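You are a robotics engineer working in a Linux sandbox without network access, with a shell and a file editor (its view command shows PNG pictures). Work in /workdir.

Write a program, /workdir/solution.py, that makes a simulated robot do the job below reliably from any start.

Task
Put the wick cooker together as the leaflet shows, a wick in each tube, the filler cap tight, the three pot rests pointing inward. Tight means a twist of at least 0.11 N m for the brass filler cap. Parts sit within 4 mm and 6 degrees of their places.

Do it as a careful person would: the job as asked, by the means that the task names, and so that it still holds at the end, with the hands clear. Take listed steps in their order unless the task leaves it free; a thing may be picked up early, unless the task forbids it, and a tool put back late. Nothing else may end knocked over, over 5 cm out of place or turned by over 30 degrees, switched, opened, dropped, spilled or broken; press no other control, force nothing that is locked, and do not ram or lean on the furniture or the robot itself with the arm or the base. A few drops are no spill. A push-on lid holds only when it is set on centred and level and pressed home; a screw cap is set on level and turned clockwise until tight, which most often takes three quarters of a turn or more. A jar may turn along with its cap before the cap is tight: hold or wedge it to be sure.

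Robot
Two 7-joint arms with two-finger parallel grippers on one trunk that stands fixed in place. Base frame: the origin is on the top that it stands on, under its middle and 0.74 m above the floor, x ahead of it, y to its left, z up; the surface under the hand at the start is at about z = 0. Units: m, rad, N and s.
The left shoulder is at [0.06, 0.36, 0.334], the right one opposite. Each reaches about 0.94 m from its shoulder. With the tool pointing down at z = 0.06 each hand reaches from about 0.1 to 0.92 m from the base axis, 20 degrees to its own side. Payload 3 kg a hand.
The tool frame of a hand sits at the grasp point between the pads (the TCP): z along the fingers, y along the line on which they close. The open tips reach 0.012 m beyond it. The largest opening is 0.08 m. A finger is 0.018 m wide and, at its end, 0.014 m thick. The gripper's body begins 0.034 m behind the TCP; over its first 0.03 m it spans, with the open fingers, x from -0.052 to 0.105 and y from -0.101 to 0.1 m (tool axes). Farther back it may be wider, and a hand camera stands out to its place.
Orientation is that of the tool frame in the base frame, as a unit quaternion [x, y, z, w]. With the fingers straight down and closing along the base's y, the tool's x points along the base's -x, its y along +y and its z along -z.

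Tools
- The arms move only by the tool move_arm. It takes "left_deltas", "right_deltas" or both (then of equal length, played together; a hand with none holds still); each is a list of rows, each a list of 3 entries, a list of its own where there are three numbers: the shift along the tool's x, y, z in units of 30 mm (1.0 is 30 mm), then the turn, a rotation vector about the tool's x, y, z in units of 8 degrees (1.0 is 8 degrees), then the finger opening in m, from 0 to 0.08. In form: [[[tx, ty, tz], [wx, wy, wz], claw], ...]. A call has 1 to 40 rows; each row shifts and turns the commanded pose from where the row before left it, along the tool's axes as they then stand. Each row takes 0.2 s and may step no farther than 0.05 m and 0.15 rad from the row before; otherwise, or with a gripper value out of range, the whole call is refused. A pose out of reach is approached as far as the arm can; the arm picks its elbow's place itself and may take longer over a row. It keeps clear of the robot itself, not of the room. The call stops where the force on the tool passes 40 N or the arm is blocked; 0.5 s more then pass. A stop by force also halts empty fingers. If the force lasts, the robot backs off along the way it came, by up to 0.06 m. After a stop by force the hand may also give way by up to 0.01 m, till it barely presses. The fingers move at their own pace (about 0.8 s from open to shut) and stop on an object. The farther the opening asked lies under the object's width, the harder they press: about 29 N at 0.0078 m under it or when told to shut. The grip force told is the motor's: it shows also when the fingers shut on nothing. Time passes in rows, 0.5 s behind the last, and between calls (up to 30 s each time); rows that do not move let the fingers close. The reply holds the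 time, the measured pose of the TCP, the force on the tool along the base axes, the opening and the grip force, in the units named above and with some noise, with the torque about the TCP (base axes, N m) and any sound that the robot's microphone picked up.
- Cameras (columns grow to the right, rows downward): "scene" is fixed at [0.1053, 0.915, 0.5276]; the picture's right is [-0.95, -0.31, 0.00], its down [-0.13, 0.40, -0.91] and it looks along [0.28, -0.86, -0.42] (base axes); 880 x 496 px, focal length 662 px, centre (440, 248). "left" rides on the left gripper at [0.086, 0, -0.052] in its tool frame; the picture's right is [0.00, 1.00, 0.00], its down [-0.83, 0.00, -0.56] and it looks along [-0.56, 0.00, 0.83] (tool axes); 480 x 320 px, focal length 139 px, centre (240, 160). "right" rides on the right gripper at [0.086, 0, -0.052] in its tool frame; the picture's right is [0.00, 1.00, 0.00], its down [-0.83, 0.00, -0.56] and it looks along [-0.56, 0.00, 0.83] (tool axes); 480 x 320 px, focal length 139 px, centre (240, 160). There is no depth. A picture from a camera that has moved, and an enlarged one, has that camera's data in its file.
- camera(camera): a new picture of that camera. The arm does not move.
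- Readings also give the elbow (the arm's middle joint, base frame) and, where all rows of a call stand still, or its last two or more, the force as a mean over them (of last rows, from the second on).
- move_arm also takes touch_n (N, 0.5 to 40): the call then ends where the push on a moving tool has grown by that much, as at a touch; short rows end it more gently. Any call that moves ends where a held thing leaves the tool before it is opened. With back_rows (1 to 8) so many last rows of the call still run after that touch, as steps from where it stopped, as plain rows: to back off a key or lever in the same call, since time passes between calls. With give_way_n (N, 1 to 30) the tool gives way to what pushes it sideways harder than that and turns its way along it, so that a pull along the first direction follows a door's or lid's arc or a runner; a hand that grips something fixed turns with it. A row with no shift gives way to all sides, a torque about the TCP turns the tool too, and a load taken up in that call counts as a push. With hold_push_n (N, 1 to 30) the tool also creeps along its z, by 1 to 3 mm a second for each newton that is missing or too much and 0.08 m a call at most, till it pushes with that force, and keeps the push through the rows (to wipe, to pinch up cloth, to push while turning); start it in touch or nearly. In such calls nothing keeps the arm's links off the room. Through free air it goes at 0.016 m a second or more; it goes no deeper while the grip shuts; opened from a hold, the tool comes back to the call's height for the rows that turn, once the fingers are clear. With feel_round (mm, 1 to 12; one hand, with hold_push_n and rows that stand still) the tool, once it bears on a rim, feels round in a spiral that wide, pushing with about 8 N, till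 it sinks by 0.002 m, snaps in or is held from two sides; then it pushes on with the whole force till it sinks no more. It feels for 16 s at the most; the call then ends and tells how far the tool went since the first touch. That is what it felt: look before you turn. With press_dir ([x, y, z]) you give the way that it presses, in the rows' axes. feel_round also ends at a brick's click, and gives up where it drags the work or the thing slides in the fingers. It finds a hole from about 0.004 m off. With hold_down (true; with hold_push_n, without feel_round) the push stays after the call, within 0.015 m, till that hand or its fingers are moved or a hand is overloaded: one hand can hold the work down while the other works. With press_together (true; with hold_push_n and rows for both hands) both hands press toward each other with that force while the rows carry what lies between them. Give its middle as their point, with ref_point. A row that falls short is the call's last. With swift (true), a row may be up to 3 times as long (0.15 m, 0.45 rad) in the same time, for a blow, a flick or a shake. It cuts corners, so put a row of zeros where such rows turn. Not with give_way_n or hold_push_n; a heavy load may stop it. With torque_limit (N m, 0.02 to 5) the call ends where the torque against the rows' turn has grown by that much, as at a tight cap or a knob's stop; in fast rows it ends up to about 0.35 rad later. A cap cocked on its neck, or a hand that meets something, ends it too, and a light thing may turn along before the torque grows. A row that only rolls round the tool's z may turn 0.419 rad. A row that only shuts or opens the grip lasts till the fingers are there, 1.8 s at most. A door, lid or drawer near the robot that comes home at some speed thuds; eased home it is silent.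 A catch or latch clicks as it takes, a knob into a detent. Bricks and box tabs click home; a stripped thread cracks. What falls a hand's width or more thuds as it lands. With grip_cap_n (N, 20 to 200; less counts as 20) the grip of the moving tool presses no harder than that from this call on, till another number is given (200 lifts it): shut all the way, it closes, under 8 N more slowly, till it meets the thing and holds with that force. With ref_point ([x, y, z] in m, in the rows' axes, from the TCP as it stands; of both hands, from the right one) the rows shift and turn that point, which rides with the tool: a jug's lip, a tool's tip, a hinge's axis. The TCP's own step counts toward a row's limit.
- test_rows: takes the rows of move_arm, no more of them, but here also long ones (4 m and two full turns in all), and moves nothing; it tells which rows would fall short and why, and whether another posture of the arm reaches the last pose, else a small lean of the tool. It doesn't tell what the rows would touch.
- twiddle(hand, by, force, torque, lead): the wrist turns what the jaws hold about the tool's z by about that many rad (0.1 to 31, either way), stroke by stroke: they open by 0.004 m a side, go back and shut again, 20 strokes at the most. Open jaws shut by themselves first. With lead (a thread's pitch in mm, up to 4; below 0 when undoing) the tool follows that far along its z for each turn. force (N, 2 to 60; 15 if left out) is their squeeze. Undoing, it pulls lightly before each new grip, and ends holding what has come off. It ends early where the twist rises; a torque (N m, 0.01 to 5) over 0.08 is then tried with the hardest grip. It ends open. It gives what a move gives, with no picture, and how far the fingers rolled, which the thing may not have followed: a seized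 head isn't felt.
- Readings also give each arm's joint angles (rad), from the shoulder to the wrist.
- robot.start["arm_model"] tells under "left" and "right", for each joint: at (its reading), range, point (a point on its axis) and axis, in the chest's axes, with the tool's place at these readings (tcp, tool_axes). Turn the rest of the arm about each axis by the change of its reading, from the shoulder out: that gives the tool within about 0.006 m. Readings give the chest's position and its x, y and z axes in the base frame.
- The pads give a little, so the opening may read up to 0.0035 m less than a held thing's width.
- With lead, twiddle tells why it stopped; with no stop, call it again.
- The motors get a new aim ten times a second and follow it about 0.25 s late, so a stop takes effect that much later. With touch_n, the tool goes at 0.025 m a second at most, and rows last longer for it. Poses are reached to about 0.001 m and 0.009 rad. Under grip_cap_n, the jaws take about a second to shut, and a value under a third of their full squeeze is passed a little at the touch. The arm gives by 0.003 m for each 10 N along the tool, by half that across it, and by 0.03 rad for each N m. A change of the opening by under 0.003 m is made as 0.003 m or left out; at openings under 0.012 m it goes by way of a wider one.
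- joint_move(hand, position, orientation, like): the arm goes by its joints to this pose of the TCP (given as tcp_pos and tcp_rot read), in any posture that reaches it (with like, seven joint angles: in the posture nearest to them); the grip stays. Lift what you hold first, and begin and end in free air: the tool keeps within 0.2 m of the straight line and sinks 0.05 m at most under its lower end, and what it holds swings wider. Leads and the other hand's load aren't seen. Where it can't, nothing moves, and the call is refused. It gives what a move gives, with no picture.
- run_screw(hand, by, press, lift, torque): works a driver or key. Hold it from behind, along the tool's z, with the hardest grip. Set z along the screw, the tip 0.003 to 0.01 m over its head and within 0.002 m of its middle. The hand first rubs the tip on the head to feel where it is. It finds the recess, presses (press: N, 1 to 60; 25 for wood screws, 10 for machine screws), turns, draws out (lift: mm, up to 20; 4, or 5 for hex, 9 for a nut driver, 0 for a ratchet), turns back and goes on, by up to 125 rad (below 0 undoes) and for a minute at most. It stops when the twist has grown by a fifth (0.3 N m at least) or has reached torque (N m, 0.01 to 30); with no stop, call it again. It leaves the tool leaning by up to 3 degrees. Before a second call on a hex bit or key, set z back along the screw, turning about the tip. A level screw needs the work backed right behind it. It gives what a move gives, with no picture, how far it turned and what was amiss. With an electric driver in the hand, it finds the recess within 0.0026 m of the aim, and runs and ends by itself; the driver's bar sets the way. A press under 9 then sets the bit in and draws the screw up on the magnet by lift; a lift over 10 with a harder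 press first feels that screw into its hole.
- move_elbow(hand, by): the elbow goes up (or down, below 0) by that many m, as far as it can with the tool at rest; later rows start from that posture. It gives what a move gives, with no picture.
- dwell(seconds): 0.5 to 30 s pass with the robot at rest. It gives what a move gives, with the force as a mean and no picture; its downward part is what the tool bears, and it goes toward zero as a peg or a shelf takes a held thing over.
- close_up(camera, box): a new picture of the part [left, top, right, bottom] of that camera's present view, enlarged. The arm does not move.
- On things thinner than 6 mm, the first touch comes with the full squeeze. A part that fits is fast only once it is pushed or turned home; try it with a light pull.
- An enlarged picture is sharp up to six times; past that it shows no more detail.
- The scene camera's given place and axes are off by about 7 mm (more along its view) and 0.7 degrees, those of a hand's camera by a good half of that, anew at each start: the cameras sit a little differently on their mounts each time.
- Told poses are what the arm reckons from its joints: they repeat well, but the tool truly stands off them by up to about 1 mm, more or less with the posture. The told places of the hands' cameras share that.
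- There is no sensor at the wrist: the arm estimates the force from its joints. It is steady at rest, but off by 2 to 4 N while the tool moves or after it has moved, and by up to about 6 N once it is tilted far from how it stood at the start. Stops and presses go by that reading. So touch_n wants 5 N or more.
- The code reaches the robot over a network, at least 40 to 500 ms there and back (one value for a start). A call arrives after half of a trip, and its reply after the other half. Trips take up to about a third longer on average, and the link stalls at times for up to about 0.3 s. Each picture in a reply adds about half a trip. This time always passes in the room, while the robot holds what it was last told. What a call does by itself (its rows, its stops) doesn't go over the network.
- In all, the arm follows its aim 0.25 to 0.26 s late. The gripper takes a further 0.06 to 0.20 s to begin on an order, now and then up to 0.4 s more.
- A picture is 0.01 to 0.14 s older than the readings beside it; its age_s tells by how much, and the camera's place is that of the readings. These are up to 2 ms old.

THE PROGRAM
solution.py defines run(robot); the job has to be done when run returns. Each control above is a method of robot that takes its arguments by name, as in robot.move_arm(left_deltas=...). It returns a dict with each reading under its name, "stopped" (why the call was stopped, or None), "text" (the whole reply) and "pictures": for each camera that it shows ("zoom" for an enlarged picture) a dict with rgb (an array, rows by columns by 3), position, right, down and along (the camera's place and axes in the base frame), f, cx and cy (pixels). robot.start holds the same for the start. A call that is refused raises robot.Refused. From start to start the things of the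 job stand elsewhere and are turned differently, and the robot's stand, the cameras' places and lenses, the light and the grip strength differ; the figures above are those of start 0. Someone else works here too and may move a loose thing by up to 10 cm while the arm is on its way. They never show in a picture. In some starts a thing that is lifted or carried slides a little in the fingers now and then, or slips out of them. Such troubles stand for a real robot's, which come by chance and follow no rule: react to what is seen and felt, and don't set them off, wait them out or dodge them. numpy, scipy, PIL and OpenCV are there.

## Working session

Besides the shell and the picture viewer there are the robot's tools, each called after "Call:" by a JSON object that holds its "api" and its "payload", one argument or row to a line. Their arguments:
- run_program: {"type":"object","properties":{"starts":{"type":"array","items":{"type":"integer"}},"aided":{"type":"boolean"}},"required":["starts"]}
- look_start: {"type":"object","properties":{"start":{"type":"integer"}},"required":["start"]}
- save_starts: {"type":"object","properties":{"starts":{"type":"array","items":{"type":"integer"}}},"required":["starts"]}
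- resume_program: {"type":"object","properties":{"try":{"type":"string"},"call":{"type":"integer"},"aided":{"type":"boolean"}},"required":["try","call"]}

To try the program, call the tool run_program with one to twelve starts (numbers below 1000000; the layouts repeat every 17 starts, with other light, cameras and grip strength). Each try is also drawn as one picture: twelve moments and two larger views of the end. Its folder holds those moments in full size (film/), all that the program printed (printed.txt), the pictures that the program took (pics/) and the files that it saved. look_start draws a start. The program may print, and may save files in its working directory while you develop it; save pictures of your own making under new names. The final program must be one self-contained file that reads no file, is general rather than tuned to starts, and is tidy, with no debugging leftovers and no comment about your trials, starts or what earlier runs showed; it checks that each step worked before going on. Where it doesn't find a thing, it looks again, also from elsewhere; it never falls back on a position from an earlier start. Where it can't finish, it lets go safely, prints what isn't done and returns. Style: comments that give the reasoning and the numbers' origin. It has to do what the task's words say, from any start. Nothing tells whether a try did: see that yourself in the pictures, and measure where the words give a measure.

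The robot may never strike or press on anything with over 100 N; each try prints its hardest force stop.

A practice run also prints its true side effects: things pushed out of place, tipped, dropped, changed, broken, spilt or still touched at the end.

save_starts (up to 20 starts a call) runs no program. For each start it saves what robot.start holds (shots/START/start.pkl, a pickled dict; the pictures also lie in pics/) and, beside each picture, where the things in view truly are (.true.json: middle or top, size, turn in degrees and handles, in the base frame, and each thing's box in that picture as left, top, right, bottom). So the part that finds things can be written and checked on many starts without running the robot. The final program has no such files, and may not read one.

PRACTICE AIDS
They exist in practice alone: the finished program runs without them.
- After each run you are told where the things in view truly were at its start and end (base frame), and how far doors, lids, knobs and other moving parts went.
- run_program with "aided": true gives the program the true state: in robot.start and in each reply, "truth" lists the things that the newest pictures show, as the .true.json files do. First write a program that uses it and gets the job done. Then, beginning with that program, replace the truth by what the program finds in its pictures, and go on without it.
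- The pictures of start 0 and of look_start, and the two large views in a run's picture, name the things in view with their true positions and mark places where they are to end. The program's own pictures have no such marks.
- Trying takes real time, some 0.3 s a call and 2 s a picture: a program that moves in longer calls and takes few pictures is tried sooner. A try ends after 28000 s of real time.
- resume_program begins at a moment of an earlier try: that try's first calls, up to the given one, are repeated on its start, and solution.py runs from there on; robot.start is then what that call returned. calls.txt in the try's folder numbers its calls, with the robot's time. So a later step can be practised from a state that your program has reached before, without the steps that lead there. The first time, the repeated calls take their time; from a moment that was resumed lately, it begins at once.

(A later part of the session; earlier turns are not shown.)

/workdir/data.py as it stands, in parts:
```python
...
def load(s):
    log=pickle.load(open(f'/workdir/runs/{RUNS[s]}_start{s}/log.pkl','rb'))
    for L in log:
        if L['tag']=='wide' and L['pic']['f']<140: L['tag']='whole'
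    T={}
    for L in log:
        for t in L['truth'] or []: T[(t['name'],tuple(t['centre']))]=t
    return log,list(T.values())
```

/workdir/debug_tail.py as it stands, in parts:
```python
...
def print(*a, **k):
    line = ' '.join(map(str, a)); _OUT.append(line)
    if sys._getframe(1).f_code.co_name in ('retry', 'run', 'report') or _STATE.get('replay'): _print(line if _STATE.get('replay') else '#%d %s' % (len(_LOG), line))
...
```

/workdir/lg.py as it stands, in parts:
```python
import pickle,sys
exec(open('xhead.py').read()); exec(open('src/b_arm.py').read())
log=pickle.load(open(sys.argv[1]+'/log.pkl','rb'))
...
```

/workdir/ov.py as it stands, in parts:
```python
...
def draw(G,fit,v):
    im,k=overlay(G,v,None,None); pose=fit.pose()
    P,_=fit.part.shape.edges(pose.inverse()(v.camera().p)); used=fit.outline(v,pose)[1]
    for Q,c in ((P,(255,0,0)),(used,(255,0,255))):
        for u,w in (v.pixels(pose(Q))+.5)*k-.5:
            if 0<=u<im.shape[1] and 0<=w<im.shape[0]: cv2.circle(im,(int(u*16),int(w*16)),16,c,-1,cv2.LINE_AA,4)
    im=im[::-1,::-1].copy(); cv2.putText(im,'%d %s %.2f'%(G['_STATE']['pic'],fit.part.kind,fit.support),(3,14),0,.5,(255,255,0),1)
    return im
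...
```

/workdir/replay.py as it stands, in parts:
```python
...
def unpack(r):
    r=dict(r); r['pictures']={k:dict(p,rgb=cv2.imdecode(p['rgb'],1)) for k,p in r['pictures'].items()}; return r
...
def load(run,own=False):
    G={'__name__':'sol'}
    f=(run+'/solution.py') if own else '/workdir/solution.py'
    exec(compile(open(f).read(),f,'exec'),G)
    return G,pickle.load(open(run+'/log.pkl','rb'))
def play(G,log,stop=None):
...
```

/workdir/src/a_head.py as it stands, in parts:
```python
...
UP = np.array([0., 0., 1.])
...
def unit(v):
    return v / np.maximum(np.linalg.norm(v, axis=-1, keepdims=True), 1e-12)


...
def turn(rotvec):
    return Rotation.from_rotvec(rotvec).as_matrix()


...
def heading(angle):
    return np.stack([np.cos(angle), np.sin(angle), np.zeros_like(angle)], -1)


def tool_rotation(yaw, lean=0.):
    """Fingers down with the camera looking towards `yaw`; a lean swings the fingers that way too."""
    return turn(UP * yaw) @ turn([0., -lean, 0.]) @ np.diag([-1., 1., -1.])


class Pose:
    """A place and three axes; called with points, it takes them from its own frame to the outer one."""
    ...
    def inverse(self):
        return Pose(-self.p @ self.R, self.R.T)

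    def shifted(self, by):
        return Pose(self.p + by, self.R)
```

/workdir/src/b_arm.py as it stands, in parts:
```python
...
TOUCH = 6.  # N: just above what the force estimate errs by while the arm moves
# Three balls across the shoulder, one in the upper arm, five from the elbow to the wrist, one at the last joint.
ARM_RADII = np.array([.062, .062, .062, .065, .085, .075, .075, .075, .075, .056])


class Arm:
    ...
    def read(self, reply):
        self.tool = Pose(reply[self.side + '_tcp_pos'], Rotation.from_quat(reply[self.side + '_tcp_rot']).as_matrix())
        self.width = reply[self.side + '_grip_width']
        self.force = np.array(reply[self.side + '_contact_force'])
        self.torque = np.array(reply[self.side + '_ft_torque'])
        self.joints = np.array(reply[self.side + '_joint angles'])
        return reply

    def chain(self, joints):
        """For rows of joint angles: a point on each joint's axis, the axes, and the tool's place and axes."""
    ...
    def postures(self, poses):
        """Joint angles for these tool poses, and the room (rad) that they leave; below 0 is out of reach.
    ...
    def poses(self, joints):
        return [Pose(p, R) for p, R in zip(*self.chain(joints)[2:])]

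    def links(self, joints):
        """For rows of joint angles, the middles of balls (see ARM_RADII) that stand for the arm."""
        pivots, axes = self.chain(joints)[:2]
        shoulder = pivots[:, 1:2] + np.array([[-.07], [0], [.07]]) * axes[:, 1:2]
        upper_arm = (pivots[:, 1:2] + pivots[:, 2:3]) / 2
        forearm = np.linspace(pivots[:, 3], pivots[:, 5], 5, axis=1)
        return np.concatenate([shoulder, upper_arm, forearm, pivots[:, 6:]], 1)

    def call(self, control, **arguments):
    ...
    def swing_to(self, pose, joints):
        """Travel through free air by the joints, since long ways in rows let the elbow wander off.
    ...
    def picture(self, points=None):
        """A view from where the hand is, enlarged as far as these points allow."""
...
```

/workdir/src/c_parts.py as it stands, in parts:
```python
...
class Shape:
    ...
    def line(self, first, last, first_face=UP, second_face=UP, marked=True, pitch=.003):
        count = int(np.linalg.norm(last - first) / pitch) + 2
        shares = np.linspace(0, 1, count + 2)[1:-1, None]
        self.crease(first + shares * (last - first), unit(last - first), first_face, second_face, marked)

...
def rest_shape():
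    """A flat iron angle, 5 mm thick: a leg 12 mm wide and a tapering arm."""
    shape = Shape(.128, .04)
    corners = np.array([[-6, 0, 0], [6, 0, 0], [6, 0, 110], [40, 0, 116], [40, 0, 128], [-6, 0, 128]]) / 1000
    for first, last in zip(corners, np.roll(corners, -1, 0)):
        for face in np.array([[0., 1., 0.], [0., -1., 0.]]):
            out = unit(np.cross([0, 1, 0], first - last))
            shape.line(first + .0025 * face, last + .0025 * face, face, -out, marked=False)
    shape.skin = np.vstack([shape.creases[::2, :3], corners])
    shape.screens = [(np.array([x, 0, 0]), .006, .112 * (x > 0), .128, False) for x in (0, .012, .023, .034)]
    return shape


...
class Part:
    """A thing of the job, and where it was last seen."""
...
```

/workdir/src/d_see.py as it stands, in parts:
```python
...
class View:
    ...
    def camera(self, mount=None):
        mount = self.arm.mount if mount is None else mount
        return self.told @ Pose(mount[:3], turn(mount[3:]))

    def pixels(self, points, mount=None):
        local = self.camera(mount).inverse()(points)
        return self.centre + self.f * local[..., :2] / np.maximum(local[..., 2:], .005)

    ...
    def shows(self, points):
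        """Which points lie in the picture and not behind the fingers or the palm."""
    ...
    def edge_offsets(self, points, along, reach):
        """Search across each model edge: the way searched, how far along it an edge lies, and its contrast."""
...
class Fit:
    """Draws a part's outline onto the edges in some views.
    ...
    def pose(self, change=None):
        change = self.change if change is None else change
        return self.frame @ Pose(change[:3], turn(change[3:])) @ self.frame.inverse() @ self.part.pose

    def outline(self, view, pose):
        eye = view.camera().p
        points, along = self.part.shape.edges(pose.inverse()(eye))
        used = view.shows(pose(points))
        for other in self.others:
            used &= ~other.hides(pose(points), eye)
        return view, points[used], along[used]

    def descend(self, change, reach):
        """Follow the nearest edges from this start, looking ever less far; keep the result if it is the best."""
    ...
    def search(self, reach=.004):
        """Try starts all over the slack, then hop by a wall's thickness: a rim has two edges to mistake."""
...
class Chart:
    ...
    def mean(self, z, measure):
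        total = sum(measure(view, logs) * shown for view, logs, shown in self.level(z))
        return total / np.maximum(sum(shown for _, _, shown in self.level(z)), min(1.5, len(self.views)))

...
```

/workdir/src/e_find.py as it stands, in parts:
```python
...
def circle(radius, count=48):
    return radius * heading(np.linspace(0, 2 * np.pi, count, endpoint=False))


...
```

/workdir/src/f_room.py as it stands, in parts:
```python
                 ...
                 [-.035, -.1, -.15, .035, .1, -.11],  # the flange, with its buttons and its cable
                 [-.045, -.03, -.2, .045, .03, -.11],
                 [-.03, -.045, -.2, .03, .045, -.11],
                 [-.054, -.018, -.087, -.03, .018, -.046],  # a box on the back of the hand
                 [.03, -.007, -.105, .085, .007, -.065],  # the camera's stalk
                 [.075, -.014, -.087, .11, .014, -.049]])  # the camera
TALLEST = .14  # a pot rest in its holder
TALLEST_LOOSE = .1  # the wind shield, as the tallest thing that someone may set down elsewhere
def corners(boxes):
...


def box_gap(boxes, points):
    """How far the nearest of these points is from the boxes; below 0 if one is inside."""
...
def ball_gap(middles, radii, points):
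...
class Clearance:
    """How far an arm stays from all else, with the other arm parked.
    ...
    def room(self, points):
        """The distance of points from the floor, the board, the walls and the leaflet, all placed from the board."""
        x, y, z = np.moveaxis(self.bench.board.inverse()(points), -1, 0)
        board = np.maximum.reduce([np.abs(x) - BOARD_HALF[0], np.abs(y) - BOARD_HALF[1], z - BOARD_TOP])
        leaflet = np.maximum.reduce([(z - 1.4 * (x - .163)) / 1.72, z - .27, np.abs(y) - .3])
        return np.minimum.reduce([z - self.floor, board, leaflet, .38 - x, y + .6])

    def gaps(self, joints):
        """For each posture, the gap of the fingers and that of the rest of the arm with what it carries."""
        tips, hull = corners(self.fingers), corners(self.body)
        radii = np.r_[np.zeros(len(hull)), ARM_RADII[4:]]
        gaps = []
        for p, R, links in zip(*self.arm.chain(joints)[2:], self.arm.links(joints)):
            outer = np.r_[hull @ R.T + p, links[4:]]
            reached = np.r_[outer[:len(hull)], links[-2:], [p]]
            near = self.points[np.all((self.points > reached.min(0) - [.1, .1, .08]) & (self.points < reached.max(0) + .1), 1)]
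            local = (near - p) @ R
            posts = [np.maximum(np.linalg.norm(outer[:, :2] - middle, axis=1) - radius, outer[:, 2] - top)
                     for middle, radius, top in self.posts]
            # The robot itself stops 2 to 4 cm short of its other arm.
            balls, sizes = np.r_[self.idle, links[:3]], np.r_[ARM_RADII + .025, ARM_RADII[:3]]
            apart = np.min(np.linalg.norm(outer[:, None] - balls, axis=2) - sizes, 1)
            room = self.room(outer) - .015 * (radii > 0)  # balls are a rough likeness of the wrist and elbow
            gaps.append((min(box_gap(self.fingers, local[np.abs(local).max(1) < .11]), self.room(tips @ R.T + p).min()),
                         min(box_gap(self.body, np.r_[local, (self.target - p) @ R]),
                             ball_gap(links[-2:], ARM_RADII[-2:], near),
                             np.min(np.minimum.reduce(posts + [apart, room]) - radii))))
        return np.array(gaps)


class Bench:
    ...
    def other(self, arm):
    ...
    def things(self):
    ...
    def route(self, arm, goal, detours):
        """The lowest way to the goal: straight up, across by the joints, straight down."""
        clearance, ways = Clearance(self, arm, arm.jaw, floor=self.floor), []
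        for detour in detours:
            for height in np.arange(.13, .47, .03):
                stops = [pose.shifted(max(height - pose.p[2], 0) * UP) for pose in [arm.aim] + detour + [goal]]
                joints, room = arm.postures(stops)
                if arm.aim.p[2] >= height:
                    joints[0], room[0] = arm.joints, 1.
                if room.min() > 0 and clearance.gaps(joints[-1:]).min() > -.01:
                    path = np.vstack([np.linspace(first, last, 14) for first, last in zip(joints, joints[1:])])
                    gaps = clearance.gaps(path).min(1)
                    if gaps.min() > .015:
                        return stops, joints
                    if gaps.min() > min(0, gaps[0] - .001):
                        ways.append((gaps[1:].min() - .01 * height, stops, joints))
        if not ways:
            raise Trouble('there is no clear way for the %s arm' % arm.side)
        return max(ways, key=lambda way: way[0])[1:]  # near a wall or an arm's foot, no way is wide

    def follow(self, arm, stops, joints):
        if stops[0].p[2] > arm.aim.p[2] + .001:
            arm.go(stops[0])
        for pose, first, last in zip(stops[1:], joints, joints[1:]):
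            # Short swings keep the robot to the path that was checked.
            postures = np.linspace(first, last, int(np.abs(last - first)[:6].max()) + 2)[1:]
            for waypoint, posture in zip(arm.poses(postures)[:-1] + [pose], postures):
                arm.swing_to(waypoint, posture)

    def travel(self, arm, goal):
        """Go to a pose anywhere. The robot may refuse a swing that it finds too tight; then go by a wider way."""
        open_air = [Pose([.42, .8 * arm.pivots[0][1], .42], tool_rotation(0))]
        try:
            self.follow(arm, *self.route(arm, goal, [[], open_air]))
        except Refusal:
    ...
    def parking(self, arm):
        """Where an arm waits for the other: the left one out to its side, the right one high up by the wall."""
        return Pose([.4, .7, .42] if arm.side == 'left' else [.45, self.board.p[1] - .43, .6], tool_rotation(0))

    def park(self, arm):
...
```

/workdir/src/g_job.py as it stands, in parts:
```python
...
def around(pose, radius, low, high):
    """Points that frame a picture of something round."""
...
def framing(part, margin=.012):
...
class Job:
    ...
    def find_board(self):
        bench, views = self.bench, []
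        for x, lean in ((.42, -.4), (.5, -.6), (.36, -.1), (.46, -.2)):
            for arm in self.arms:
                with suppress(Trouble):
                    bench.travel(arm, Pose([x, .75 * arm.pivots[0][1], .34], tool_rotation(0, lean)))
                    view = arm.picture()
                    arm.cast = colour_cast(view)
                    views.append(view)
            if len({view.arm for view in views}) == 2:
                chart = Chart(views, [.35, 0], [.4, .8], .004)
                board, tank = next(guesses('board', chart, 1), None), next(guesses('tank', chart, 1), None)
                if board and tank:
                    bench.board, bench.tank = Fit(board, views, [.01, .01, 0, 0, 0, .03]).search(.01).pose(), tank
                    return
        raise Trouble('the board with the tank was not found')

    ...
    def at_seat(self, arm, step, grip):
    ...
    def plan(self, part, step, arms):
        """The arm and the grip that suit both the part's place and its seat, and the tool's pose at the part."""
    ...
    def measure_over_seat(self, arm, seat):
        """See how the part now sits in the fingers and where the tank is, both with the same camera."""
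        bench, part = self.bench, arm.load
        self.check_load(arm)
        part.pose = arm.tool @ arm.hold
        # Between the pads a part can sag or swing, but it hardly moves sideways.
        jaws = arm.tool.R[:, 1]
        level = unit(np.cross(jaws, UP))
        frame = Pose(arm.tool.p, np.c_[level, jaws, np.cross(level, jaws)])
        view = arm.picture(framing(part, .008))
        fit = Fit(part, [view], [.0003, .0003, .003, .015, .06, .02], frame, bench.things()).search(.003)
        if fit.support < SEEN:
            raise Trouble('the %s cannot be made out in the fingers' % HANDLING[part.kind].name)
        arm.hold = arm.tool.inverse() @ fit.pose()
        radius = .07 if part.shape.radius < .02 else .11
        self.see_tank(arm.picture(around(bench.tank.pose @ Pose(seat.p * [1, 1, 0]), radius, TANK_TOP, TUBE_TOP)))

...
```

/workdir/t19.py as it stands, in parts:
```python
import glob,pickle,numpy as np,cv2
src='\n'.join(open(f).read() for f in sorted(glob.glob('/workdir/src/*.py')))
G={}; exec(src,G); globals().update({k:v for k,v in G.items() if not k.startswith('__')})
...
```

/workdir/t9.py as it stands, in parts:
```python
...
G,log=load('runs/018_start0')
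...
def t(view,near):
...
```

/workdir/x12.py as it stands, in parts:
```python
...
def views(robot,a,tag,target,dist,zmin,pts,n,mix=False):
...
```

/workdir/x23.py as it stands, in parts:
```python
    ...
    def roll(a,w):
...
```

View /workdir/v/m.png

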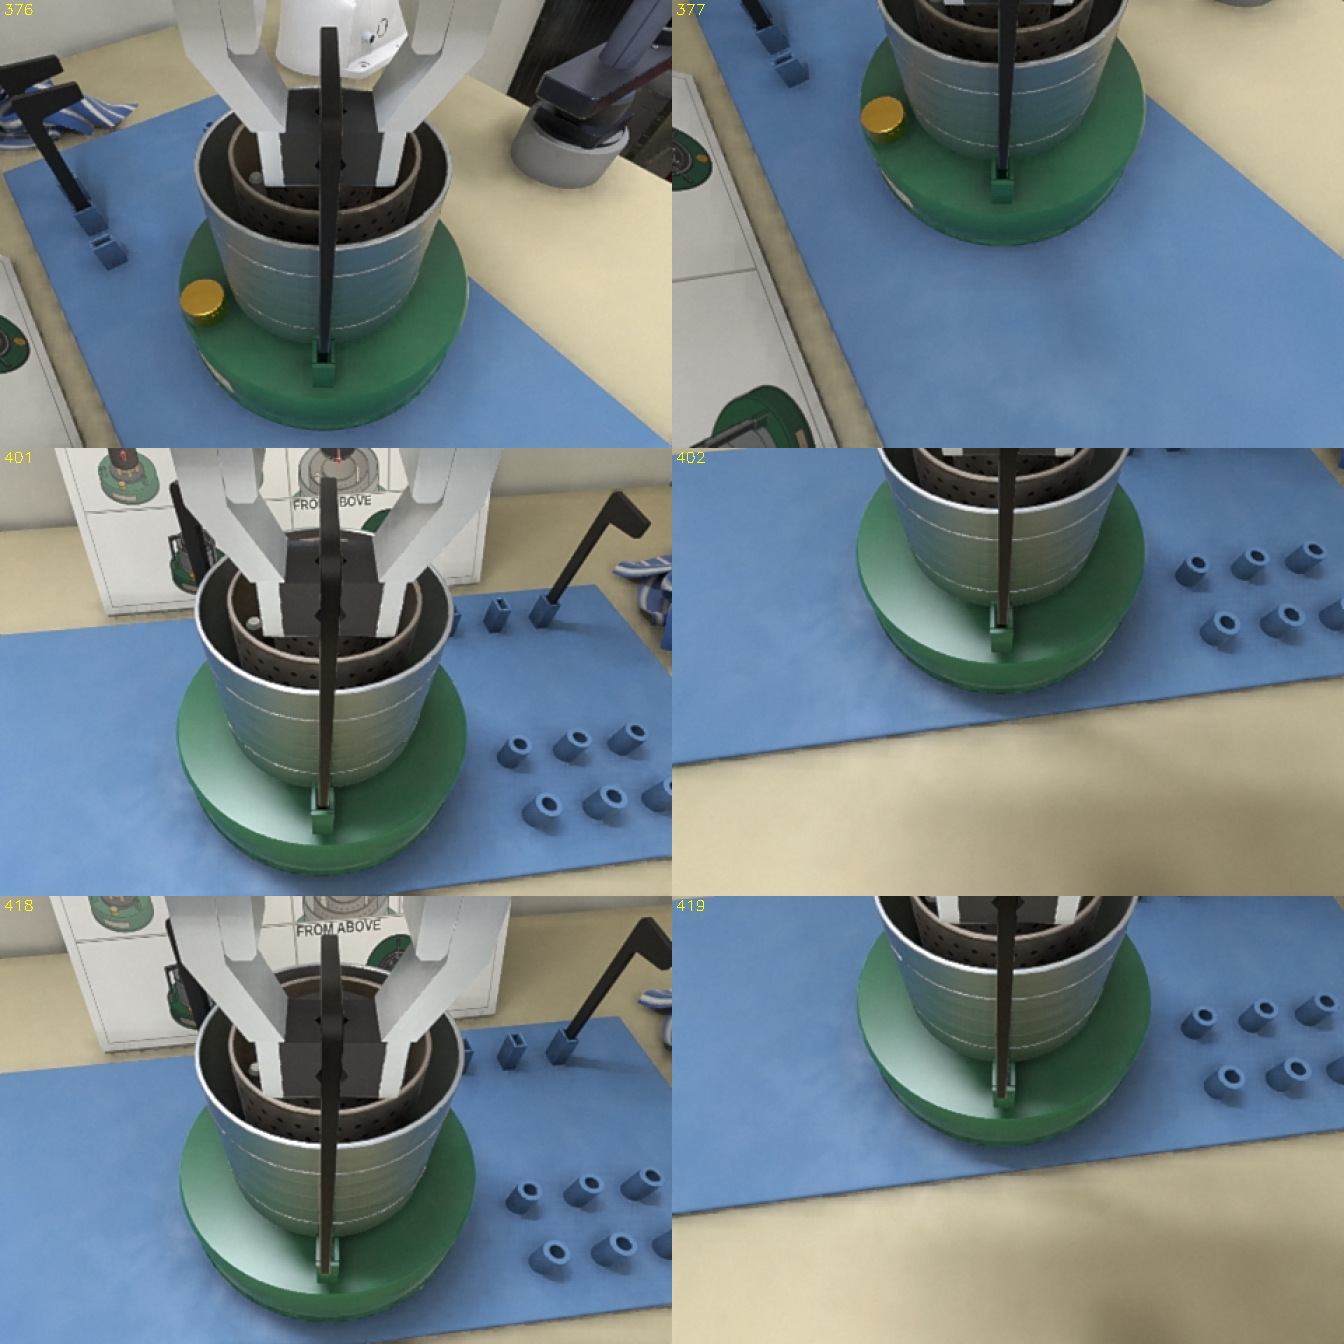

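```bash
cd /workdir && cp -r src src_bak2 && python - <<'EOF'
import re
def sub(f,a,b,n=1):
    s=open(f).read(); assert s.count(a)>=1,(f,a); open(f,'w').write(s.replace(a,b,n))
B='src/b_arm.py'
sub(B,'''# Three balls across the shoulder, one in the upper arm, five from the elbow to the wrist, one at the last joint.
ARM_RADII = np.array([.062, .062, .062, .065, .085, .075, .075, .075, .075, .056])
''','''# Balls that stand for an arm: 3 across the shoulder, 2 in the upper arm, 2 across the elbow, 3 in the
# forearm, 3 in the plate on its inner side, 1 in the wrist.
ARM_RADII = np.repeat([.062, .065, .065, .065, .052, .062], [3, 2, 2, 3, 3, 1])
''')
sub(B,'''        shoulder = pivots[:, 1:2] + np.array([[-.07], [0], [.07]]) * axes[:, 1:2]
        upper_arm = (pivots[:, 1:2] + pivots[:, 2:3]) / 2
        forearm = np.linspace(pivots[:, 3], pivots[:, 5], 5, axis=1)
        return np.concatenate([shoulder, upper_arm, forearm, pivots[:, 6:]], 1)
''','''        mirror = self.axes[0, 2]

        def along(joint, *distances):
            return pivots[:, joint, None] + np.array(distances)[:, None] * axes[:, joint, None]

        upper_arm = along(2, -.18 * mirror, -.06 * mirror)
        forearm = along(4, *mirror * np.array([-.36, -.27, -.18]))
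        plate = along(4, *mirror * np.array([-.16, -.08, 0])) + .08 * mirror * axes[:, 5, None]
        return np.concatenate([along(1, -.07, 0, .07), upper_arm, along(3, -.055, .055), forearm, plate, along(4, 0)], 1)
''')
F='src/f_room.py'
sub(F,'''                 [-.045, -.03, -.2, .045, .03, -.11],
                 [-.03, -.045, -.2, .03, .045, -.11],
''','''                 [-.045, -.03, -.265, .045, .03, -.11],  # the last joint's housing
                 [-.03, -.045, -.265, .03, .045, -.11],
''')
C='src/c_parts.py'
sub(C,'''    for first, last in zip(corners, np.roll(corners, -1, 0)):
        for face in np.array([[0., 1., 0.], [0., -1., 0.]]):
            out = unit(np.cross([0, 1, 0], first - last))
            shape.line(first + .0025 * face, last + .0025 * face, face, -out, marked=False)
''','''    ends, half = np.roll(corners, -1, 0), np.array([0, .0025, 0])
    outs = unit(np.cross(half, ends - corners))
    for first, last, out, out_before in zip(corners, ends, outs, np.roll(outs, 1, 0)):
        for side in (half, -half):
            shape.line(first + side, last + side, unit(side), out, marked=False)
        shape.line(first - half, first + half, out, out_before, marked=False, pitch=.001)
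''')
EOF
cat > t23.py <<'EOF'
"""overlay the arm balls on scene pictures"""
import sys,pickle,glob,cv2,numpy as np
G={'__name__':'s'}; exec(compile('\n'.join(open(f).read() for f in sorted(glob.glob('src/*.py'))),'src','exec'),G)
ims=[]
for s in map(int,sys.argv[1:]):
    st=pickle.load(open(f'shots/{s}/start.pkl','rb'))
    class R: start=st
    p=st['pictures']['scene']; im=p['rgb'].copy(); cam=G['camera_pose'](p).inverse()
    for side in('left','right'):
        a=G['Arm'](R,side)
        for c,r in zip(cam(a.links(a.joints[None])[0]),G['ARM_RADII']):
            cv2.circle(im,(int(p['cx']+p['f']*c[0]/c[2]),int(p['cy']+p['f']*c[1]/c[2])),int(p['f']*r/c[2]),(255,0,0),1)
        for c in cam(a.tool(G['corners'](G['BODY']))): cv2.circle(im,(int(p['cx']+p['f']*c[0]/c[2]),int(p['cy']+p['f']*c[1]/c[2])),1,(255,0,255),-1)
    ims.append(im)
cv2.imwrite('v/m.png',np.vstack(ims)[...,::-1])
print(a.links(a.joints[None])[0].round(3))
EOF
python t23.py 0 3
```

```text
[[ 0.059 -0.43   0.334]
 [ 0.06  -0.36   0.334]
 [ 0.062 -0.29   0.334]
 [ 0.056 -0.36   0.47 ]
 [ 0.052 -0.36   0.59 ]
 [ 0.132 -0.416  0.652]
 [ 0.133 -0.306  0.652]
 [ 0.198 -0.361  0.709]
 [ 0.273 -0.362  0.66 ]
 [ 0.349 -0.363  0.611]
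 [ 0.367 -0.283  0.6  ]
 [ 0.434 -0.283  0.557]
 [ 0.501 -0.284  0.514]
 [ 0.5   -0.364  0.514]]
```

View /workdir/v/m.png

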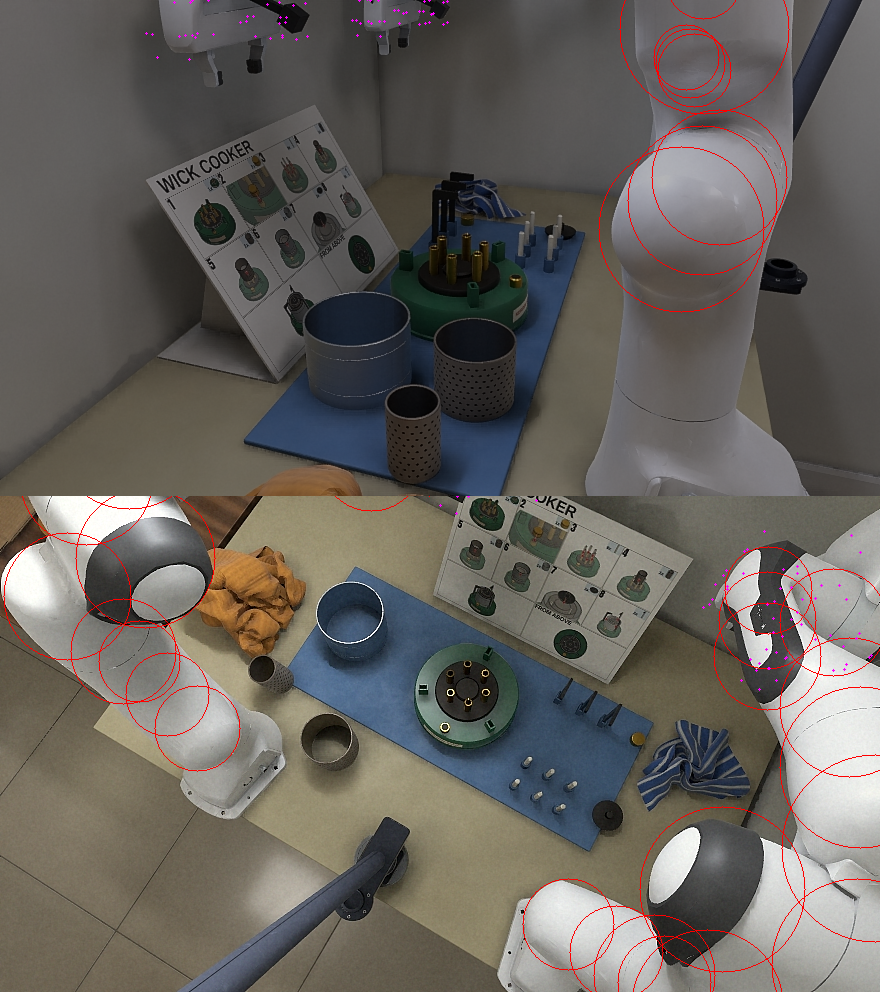

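```bash
cd /workdir && python - <<'EOF'
import pickle,numpy as np
for s in range(17):
    st=pickle.load(open(f'shots/{s}/start.pkl','rb')); p=st['pictures']['scene']
    print(s,np.round(p['position'],2),p['f'],np.round(st['left_tcp_pos'],2),np.round(st['right_tcp_pos'],2))
EOF
python - <<'EOF'
def sub(f,a,b,n=1):
    s=open(f).read(); assert s.count(a)>=1,(f,a); open(f,'w').write(s.replace(a,b,n))
F='/workdir/src/f_room.py'
sub(F,'''        return np.minimum.reduce([z - self.floor, board, leaflet, .38 - x, y + .6])

    def gaps(self, joints):
        """For each posture, the gap of the fingers and that of the rest of the arm with what it carries."""
        tips, hull = corners(self.fingers), corners(self.body)
        radii = np.r_[np.zeros(len(hull)), ARM_RADII[4:]]
        gaps = []
        for p, R, links in zip(*self.arm.chain(joints)[2:], self.arm.links(joints)):
            outer = np.r_[hull @ R.T + p, links[4:]]
            reached = np.r_[outer[:len(hull)], links[-2:], [p]]
            near = self.points[np.all((self.points > reached.min(0) - [.1, .1, .08]) & (self.points < reached.max(0) + .1), 1)]
            local = (near - p) @ R
            posts = [np.maximum(np.linalg.norm(outer[:, :2] - middle, axis=1) - radius, outer[:, 2] - top)
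                     for middle, radius, top in self.posts]
            # The robot itself stops 2 to 4 cm short of its other arm.
            balls, sizes = np.r_[self.idle, links[:3]], np.r_[ARM_RADII + .025, ARM_RADII[:3]]
            apart = np.min(np.linalg.norm(outer[:, None] - balls, axis=2) - sizes, 1)
            room = self.room(outer) - .015 * (radii > 0)  # balls are a rough likeness of the wrist and elbow
            gaps.append((min(box_gap(self.fingers, local[np.abs(local).max(1) < .11]), self.room(tips @ R.T + p).min()),
                         min(box_gap(self.body, np.r_[local, (self.target - p) @ R]),
                             ball_gap(links[-2:], ARM_RADII[-2:], near),
                             np.min(np.minimum.reduce(posts + [apart, room]) - radii))))
        return np.array(gaps)
''','''        return np.minimum.reduce([z - self.floor, board, leaflet])

    def far_gaps(self, joints):
        """For each posture, how far the hand and the arm stay from the walls and from the robot itself."""
        (p, R), links, hull = self.arm.chain(joints)[2:], self.arm.links(joints), corners(self.body)
        outer = np.concatenate([hull @ R.transpose(0, 2, 1) + p[:, None], links[:, 5:]], 1)
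        x, y, _ = np.moveaxis(self.bench.board.inverse()(outer), -1, 0)
        gaps = [FRONT_WALL - x, y - RIGHT_WALL]
        gaps += [np.maximum(np.linalg.norm(outer[..., :2] - middle, axis=2) - radius, outer[..., 2] - top)
                 for middle, radius, top in self.posts]
        gaps += [np.linalg.norm(outer - links[:, ball, None], axis=2) - ARM_RADII[ball] for ball in range(3)]
        # The robot stops 2 to 4 cm short of its other arm.
        gaps += [np.linalg.norm(outer - middle, axis=2) - radius - .025 for middle, radius in zip(self.idle, ARM_RADII)]
        return np.min(np.minimum.reduce(gaps) - np.r_[np.zeros(len(hull)), ARM_RADII[5:]], 1)

    def gaps(self, joints):
        """For each posture, the gap of the fingers and that of the rest of the arm with what it carries."""
        tips, hull, radii, gaps = corners(self.fingers), corners(self.body), ARM_RADII[-4:], []
        for p, R, wrist in zip(*self.arm.chain(joints)[2:], self.arm.links(joints)[:, -4:]):
            reached = np.r_[hull @ R.T + p, wrist, [p]]
            near = self.points[np.all((self.points > reached.min(0) - .08) & (self.points < reached.max(0) + .08), 1)]
            local = (near - p) @ R
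            gaps.append((min(box_gap(self.fingers, local[np.abs(local).max(1) < .11]), self.room(tips @ R.T + p).min()),
                         min(box_gap(self.body, np.r_[local, (self.target - p) @ R]), self.room(hull @ R.T + p).min(),
                             ball_gap(wrist, radii, near), np.min(self.room(wrist) - radii))))
        return np.minimum(gaps, self.far_gaps(joints)[:, None] + [1, 0])
''')
sub(F,'''        """The distance of points from the floor, the board, the walls and the leaflet, all placed from the board."""''',
'''        """The distance of points from the floor, the board and the leaflet that stands behind it."""''')
sub(F,'''TALLEST = .14''','''FRONT_WALL, RIGHT_WALL = .365, -.585  # from the board's middle, with 15 mm to spare
TALLEST = .14''')
sub(F,'''                if room.min() > 0 and clearance.gaps(joints[-1:]).min() > -.01:
                    path = np.vstack([np.linspace(first, last, 14) for first, last in zip(joints, joints[1:])])
                    gaps = clearance.gaps(path).min(1)
''','''                if room.min() > 0 and clearance.gaps(joints[-1:]).min() > -.01:
                    rise, descent = (clearance.far_gaps(np.linspace(low, high, 8))
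                                     for low, high in ((arm.joints, joints[0]), (at_goal, joints[-1])))
                    if rise.min() < min(0, rise[0] - .001) or descent.min() < min(0, descent[0] - .001):
                        continue
                    path = np.vstack([np.linspace(first, last, 14) for first, last in zip(joints, joints[1:])])
                    gaps = clearance.gaps(path).min(1)
''')
sub(F,'''        clearance, ways = Clearance(self, arm, arm.jaw, floor=self.floor), []
''','''        clearance, ways = Clearance(self, arm, arm.jaw, floor=self.floor), []
        at_goal = arm.postures([goal])[0][0]
''')
sub(F,'''            for waypoint, posture in zip(arm.poses(postures)[:-1] + [pose], postures):
                arm.swing_to(waypoint, posture)
''','''            for waypoint, posture in zip(arm.poses(postures)[:-1] + [pose], postures):
                before = arm.aim, arm.joints
                try:
                    arm.swing_to(waypoint, posture)
                except Stop:
                    arm.swing_to(*before)  # away from whatever may be in the way
                    raise
''')
sub(F,'''        """Where an arm waits for the other: the left one out to its side, the right one high up by the wall."""
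        return Pose([.4, .7, .42] if arm.side == 'left' else [.45, self.board.p[1] - .43, .6], tool_rotation(0))
''','''        """Where an arm waits for the other. The left one also turns its shoulder's bulge away from the sleeves."""
        if arm.side == 'left':
            return Pose([-.08, .76, .42], tool_rotation(1.9))
        return Pose([.45, self.board.p[1] - .42, .6], tool_rotation(0))
''')
G='/workdir/src/g_job.py'
sub(G,'''        view = arm.picture(framing(part, .008))
        fit = Fit(part, [view], [.0003, .0003, .003, .015, .06, .02], frame, bench.things()).search(.003)
''','''        views = [arm.picture(framing(part, .008))]
        if part.kind in ('wick', 'rest'):  # the far end of a long part tells most about its swing
            views.append(arm.picture(around(part.pose, .02, -.02, .02)))
        fit = Fit(part, views, [.0003, .0003, .003, .015, .06, .02], frame, bench.things()).search(.003)
''')
EOF
cd /workdir; python fake.py 4 3
```

```text
0 [0.11 0.92 0.53] 661.6 [0.64 0.17 0.37] [ 0.61 -0.31  0.34]
1 [-0.03 -0.01  1.06] 649.4 [0.55 0.12 0.3 ] [ 0.52 -0.34  0.38]
2 [-0.01  0.08  0.99] 677.9 [0.57 0.06 0.32] [ 0.43 -0.37  0.29]
3 [ 0.04 -0.11  1.09] 543.9 [0.6  0.14 0.34] [ 0.59 -0.36  0.31]
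4 [ 0.05 -0.05  1.12] 583.8 [0.61 0.14 0.36] [ 0.69 -0.36  0.24]
5 [-0.04  0.1   1.05] 681.4 [0.5  0.13 0.36] [ 0.45 -0.3   0.31]
6 [0.04 0.01 1.06] 681.4 [0.59 0.09 0.3 ] [ 0.5  -0.26  0.27]
7 [ 0.06 -0.01  1.09] 653.5 [0.53 0.16 0.31] [ 0.57 -0.37  0.29]
8 [ 0.08 -0.05  1.12] 681.4 [0.55 0.08 0.37] [ 0.55 -0.37  0.38]
9 [-0.1  -0.01  0.88] 309.1 [0.64 0.14 0.3 ] [ 0.53 -0.39  0.31]
10 [0.07 0.68 0.72] 593.9 [0.59 0.14 0.36] [ 0.45 -0.31  0.34]
11 [-0.9   1.21  1.52] 681.4 [0.65 0.13 0.29] [ 0.47 -0.26  0.29]
12 [-0.   -0.07  1.04] 519.0 [0.62 0.04 0.32] [ 0.43 -0.35  0.34]
13 [-0.02 -0.08  1.04] 681.4 [0.54 0.08 0.36] [ 0.45 -0.29  0.32]
14 [-0.1  -0.09  1.35] 681.4 [0.55 0.09 0.37] [ 0.47 -0.38  0.36]
15 [-0.16 -0.67  0.79] 642.9 [ 0.48 -0.03  0.31] [ 0.38 -0.56  0.3 ]
16 [0.07 0.81 0.55] 666.0 [0.64 0.12 0.27] [ 0.48 -0.29  0.27]
The cooker is put together.
4 ca:l0 tw:l2.0 wi:l0 wi:l12 wi:l0 wi:l0 wi:l0 wi:l12 na:l24 wi:r12 sh:l0 sp:l24 re:r0 re:r0 re:l0 calls 297 pics 129 39s
Trying again: the narrow sleeve cannot be reached.
Trying again: the narrow sleeve cannot be reached.
Trying again: the narrow sleeve cannot be reached.
Trying again: the narrow sleeve cannot be reached.
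Trying again: the narrow sleeve cannot be reached.
Not done: the narrow sleeve cannot be reached.
3 ca:r0 tw:l2.0 wi:l0 wi:l12 wi:l0 wi:l0 wi:l0 wi:l12 calls 170 pics 75 42s
```

```bash
cd /workdir && cat > t15.py <<'EOF'
"""python t15.py S kind [skip]: table of the planner's options"""
import sys,numpy as np,fake
np.set_printoptions(suppress=True,precision=3,linewidth=200)
s,kind=int(sys.argv[1]),sys.argv[2]; skip=[int(sys.argv[3]) if len(sys.argv)>3 else 0]
def tweak(G,board,parts):
    Job=G['Job']; plan=Job.plan
    def p2(j,part,step,arms):
        if part.kind!=kind: return plan(j,part,step,arms)
        if skip[0]>0: skip[0]-=1; return plan(j,part,step,arms)
        print(part.pose.p,part.pose.R[:,2])
        for arm in arms:
            cl=G['Clearance'](j.bench,arm,G['HANDLING'][kind].opening,part)
            for lean,grip in G['grips'](kind,True):
                poses=[part.pose@sp@grip for sp in G['spins'](kind)]
                ap=.03*part.pose.R[:,2]+.04*G['UP']
                jo,room=arm.postures([p.shifted(k*ap) for k in (0,.5,1) for p in poses]); jo=jo.reshape(3,-1,7); room=room.reshape(3,-1).min(0)
                rows=[(cl.gaps(jo[:,i]).min(0),cl.far_gaps(jo[:,i]).min(),room[i],i) for i in range(len(poses)) if room[i]>0]
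                rows.sort(key=lambda r:-r[0].min())
                print(arm.side,'%.0f'%np.degrees(lean),len(rows),['%s far %.3f room %.2f z%s'%(g,f,r,poses[i].R[:,2].round(2)) for g,f,r,i in rows[:2]],'seat %.1f'%j.at_seat(arm,step,grip)[1])
        raise SystemExit
    Job.plan=p2
    Job.mount_=Job.mount
fake.dry(s,tweak=tweak)
EOF
python t15.py 3 narrow
```

```text
[0.211 0.378 0.005] [-0.174  0.     0.985]
right 0 21 ['[ 0.061 -0.053] far -0.053 room 0.55 z[ 0.17  0.   -0.98]', '[ 0.063 -0.055] far -0.055 room 0.55 z[ 0.17  0.   -0.98]'] seat 0.3
right -8 22 ['[ 0.061 -0.058] far -0.058 room 0.35 z[ 0.3   0.04 -0.95]', '[ 0.063 -0.06 ] far -0.060 room 0.12 z[ 0.04  0.04 -1.  ]'] seat 0.3
right 8 21 ['[ 0.063 -0.05 ] far -0.050 room 0.59 z[ 0.04  0.04 -1.  ]', '[ 0.066 -0.053] far -0.053 room 0.54 z[ 0.03  0.   -1.  ]'] seat 0.3
right -16 18 ['[ 0.066 -0.053] far -0.053 room 0.52 z[-0.1   0.   -0.99]', '[ 0.064 -0.053] far -0.053 room 0.28 z[-0.1   0.07 -0.99]'] seat 0.3
right 16 17 ['[ 0.061 -0.025] far -0.025 room 0.71 z[-0.07  0.14 -0.99]', '[ 0.064 -0.033] far -0.033 room 0.62 z[-0.1   0.07 -0.99]'] seat 0.3
right -24 11 ['[ 0.061 -0.034] far -0.034 room 0.20 z[-0.19  0.2  -0.96]', '[ 0.063 -0.039] far -0.039 room 0.46 z[-0.23  0.11 -0.97]'] seat 0.3
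right 24 10 ['[ 0.061 -0.02 ] far -0.020 room 0.76 z[-0.19  0.2  -0.96]', '[ 0.059 -0.026] far -0.026 room 0.84 z[-0.12  0.29 -0.95]'] seat 0.3
right -32 8 ['[ 0.059 -0.032] far -0.032 room 0.15 z[-0.22  0.37 -0.9 ]', '[ 0.061 -0.032] far -0.032 room 0.42 z[-0.3   0.26 -0.91]'] seat 0.4
right 32 8 ['[ 0.059 -0.02 ] far -0.020 room 0.86 z[-0.22  0.37 -0.9 ]', '[ 0.061 -0.026] far -0.026 room 0.79 z[-0.3   0.26 -0.91]'] seat 0.4
right -40 5 ['[ 0.063 -0.037] far -0.037 room 0.59 z[-0.48  0.17 -0.86]', '[ 0.061 -0.039] far -0.039 room 0.65 z[-0.42  0.32 -0.85]'] seat 0.5
right 40 6 ['[ 0.059 -0.018] far -0.018 room 0.88 z[-0.31  0.45 -0.83]', '[ 0.061 -0.028] far -0.028 room 0.78 z[-0.42  0.32 -0.85]'] seat 0.5
right -48 6 ['[ 0.063 -0.032] far -0.032 room 0.55 z[-0.59  0.19 -0.78]', '[ 0.065 -0.032] far -0.032 room 0.19 z[-0.62  0.   -0.79]'] seat 0.6
right 48 7 ['[ 0.063 -0.016] far -0.016 room 0.55 z[-0.59  0.19 -0.78]', '[ 0.065 -0.017] far -0.017 room 0.19 z[-0.62  0.   -0.79]'] seat 0.7
left 0 0 [] seat 0.3
left -8 0 [] seat 0.3
left 8 0 [] seat 0.3
left -16 0 [] seat 0.3
left 16 0 [] seat 0.3
left -24 0 [] seat 0.3
left 24 0 [] seat 0.3
left -32 0 [] seat 0.4
left 32 0 [] seat 0.4
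left -40 0 [] seat 0.5
left 40 0 [] seat 0.5
left -48 0 [] seat 0.6
left 48 0 [] seat 0.7
```

```bash
cd /workdir && python - <<'EOF'
def sub(f,a,b,n=1):
    s=open(f).read(); assert s.count(a)>=1,(f,a); open(f,'w').write(s.replace(a,b,n))
F='/workdir/src/f_room.py'
sub(F,'''        """Where an arm waits for the other. The left one also turns its shoulder's bulge away from the sleeves."""
        if arm.side == 'left':
            return Pose([-.08, .76, .42], tool_rotation(1.9))
        return Pose([.45, self.board.p[1] - .42, .6], tool_rotation(0))
''','''        """Where an arm waits: high up, and turned such that its wide shoulder points away from the board."""
        yaw = -.5 * np.sign(arm.pivots[0][1])
        return Pose(arm.pivots[0] + .3 * heading(yaw) + .47 * UP, tool_rotation(yaw))
''')
EOF
(OMP_NUM_THREADS=1 python fake.py 4 12 > v/o1.txt & OMP_NUM_THREADS=1 python fake.py 3 14 > v/o2.txt; wait); cat v/o1.txt v/o2.txt
```

```text
The cooker is put together.
4 ca:l0 tw:l2.0 wi:l0 wi:l12 wi:l0 wi:l0 wi:l0 wi:l0 na:l24 wi:r12 sh:l0 sp:l12 re:r0 re:r0 re:l0 calls 279 pics 129 37s
The cooker is put together.
12 ca:l0 tw:l1.2 wi:l12 wi:l24 wi:l0 wi:l12 wi:l0 wi:l0 na:l48 wi:r0 sh:l0 sp:l0 re:r0 re:l0 re:r0 calls 300 pics 127 44s
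The cooker is put together.
3 ca:r0 tw:l2.0 wi:l0 wi:l12 wi:l0 wi:l0 wi:l0 wi:l0 na:r40 wi:r24 sh:l0 sp:l12 re:r0 re:r0 re:l0 calls 287 pics 129 43s
The cooker is put together.
14 ca:r0 tw:l2.0 wi:l0 wi:l12 wi:l0 wi:l0 wi:l0 wi:l0 na:r36 wi:r0 sh:l0 sp:l0 re:r0 re:r0 re:r0 calls 282 pics 129 41s
```

```bash
cd /workdir && cat > t24.py <<'EOF'
"""offline access to recorded views with the current library: helpers"""
import sys,pickle,glob,re,cv2,numpy as np
from replay import unpack
np.set_printoptions(suppress=True,precision=2,linewidth=200)
def lib():
    G={'__name__':'s'}; exec(compile('\n'.join(open(f).read() for f in sorted(glob.glob('/workdir/src/*.py'))),'src','exec'),G); return G
class Run:
    def __init__(s,G,name):
        s.G=G; s.dir=glob.glob('/workdir/runs/'+name.replace(':','_start'))[0]; s.L=pickle.load(open(s.dir+'/log.pkl','rb'))
        class R: start=unpack(s.L[0][2])
        s.arms={side:G['Arm'](R,side) for side in('left','right')}
        s.debug=open(s.dir+'/debug.txt').read()
        for side,a,b in re.findall(r'mount (\w+) \[(.*?)\] \[(.*?)\]',s.debug):
            s.arms[side].mount=np.r_[np.array(a.split(),float)/1000,np.radians(np.array(b.split(),float))]
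        for i in range(1,12):
            n,k,r=s.L[i]
            if n=='camera':
                try: s.arms[k['camera']].cast=G['colour_cast'](s.view(i))
                except Exception: pass
    def view(s,i):
        n,k,r=s.L[i]; arm=s.arms[k['camera']]; j=i
        while isinstance(s.L[j][2],str) or 'left_tcp_pos' not in s.L[j][2]: j-=1
        arm.read(s.L[j][2]); v=s.G['View'](list(unpack(r)['pictures'].values())[0],arm); v.truth=r.get('truth'); v.n=i; return v
    def true(s,i,name):
        return [t for t in s.L[i][2].get('truth') or [] if name in t['name']]
def draw(G,fit,v,scale=1.4,box=None):
    im=np.clip(np.exp(v.logs)-6,0,255).astype(np.uint8); o=np.zeros(2)
    if box is not None: im=im[box[1]:box[3],box[0]:box[2]]; o=np.array(box[:2])
    k=480*scale/im.shape[1]; im=cv2.resize(im,(int(480*scale),int(320*scale)),interpolation=cv2.INTER_CUBIC).copy(); pose=fit.pose()
    _,P,A=fit.outline(v,pose)
    if len(P):
        across,off,con,pix=v.edge_offsets(pose(P),A@pose.R.T,.0007)
        for (u,w),f,c in zip((v.pixels(pose(P))-o+.5)*k-.5,off,con):
            cv2.circle(im,(int(u*16),int(w*16)),14,(255,0,255) if c>.06 and abs(f)<max(.0005,pix) else (255,0,0),-1,cv2.LINE_AA,4)
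    im=im[::-1,::-1].copy(); cv2.putText(im,'%d %s %.2f'%(v.n,fit.part.kind,fit.support),(3,14),0,.5,(255,255,0),1); return im
def show(ims,cols=2):
    while len(ims)%cols: ims.append(ims[0]*0)
    cv2.imwrite('/workdir/v/m.png',np.vstack([np.hstack(ims[j:j+cols]) for j in range(0,len(ims),cols)])[...,::-1])
EOF
python - <<'EOF'
from t24 import *
G=lib(); r=Run(G,'031:1'); Pose,Part,turn,UP=G['Pose'],G['Part'],G['turn'],G['UP']
T=Pose([.3328,-.0021,.0078],turn(UP*np.radians(-7.4)))
ims=[]
for i in (303,348,377,402):
    v=r.view(i); others=[]
    for k,z,after in (('narrow',.065,285),('wide',.065,308),('shield',.055,332)):
        if i>after: others.append(Part(k,T.shifted(z*UP)))
    others.append(Part('cap',T@Pose([.087,0,.058])))
    f=G['Fit'](Part('tank',T),[v],[.002,.002,.0002,0,0,.01],others=others).descend(np.zeros(6),.001); print(f.change*1000,f.support)
    ims.append(draw(G,f,v))
show(ims)
EOF
```

```text
[-0.28  0.11 -0.02 -0.   -0.   -0.63] 0.5553256
[-0.29 -0.06  0.03  0.   -0.   -6.17] 0.6141856
[ 0.1  -0.01 -0.04  0.   -0.    2.53] 0.80896634
[ 0.5  -0.03 -0.03  0.    0.   -1.89] 0.74739534
```

View /workdir/v/m.png

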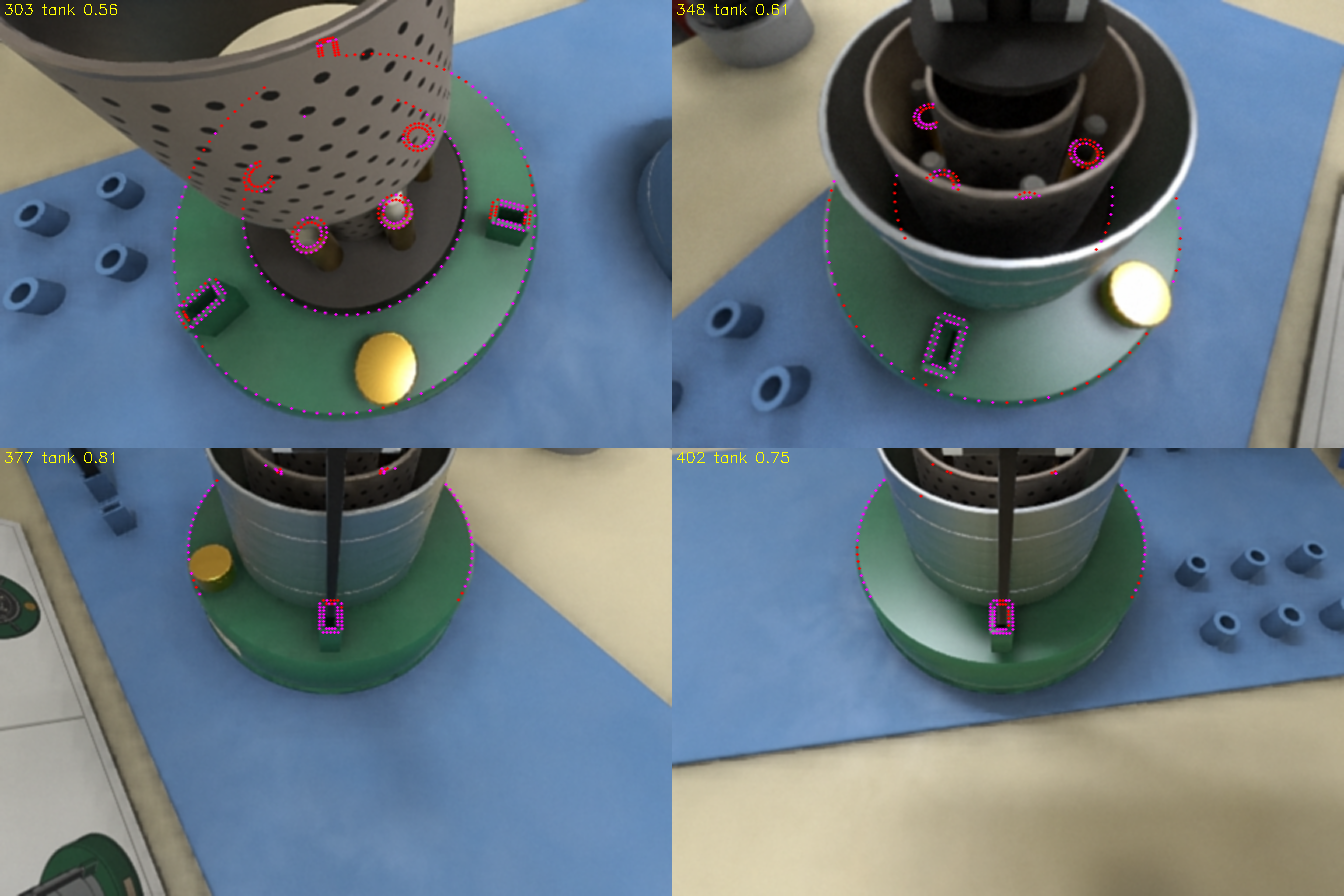

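```bash
cd /workdir && python - <<'EOF'
from t24 import *
G=lib(); Pose,Part,turn,UP=G['Pose'],G['Part'],G['turn'],G['UP']
rs=np.arange(.092,.116,.0002); zs=np.arange(-.003,.062,.0002); maps=[]
for name,T,idx in (('031:1',Pose([.3328,-.0021,.0078]),(377,402,373,398,412,484,447,450,453,522,525,528)),('031:2',Pose([.362,-.032,.0078]),(388,391,449,453,526,530))):
    r=Run(G,name); tot=np.zeros((len(zs),len(rs))); n=0
    for i in range(1,len(r.L)):
        if r.L[i][0] not in('close_up','camera'): continue
        if not (i in idx or 30<i<60): continue
        v=r.view(i); eye=T.inverse()(v.camera().p)
        if np.hypot(*eye[:2])<.14: continue
        a=np.arctan2(eye[1],eye[0])+np.linspace(-1,1,40)*np.arccos(.106/np.hypot(*eye[:2]))*.9
        P=T(rs[None,:,None,None]*G['heading'](a)[None,None]+zs[:,None,None,None]*UP)
        g=np.sqrt((cv2.Sobel(v.logs,-1,1,0)**2+cv2.Sobel(v.logs,-1,0,1)**2).sum(2)); g=g/(g+.4)
        at=v.pixels(P.reshape(-1,40,3)).astype(np.float32); sh=v.shows(P.reshape(-1,40,3))
        if sh.mean()<.8: continue
        tot+=(cv2.remap(g,at,None,cv2.INTER_LINEAR)*sh).mean(1).reshape(tot.shape); n+=1
    print(n); m=tot/n; maps.append(m)
    for lo,hi in((-.003,.004),(.004,.02),(.02,.045),(.045,.062)):
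        k=(zs>=lo)&(zs<hi); j=np.unravel_index(m[k].argmax(),m[k].shape); print(zs[k][j[0]].round(4),rs[j[1]].round(4),m[k].max().round(2))
im=np.hstack(maps)[::-1]; im=cv2.resize((im/im.max()*255).astype(np.uint8),None,fx=2.5,fy=2.5); cv2.imwrite('v/m.png',im)
EOF
```

```text
Traceback (most recent call last):
  File "<stdin>", line 16, in <module>
cv2.error: OpenCV(4.12.0) /io/opencv/modules/imgproc/src/imgwarp.cpp:1713: error: (-215:Assertion failed) dst.cols < SHRT_MAX && dst.rows < SHRT_MAX && src.cols < SHRT_MAX && src.rows < SHRT_MAX in function 'remap'
```

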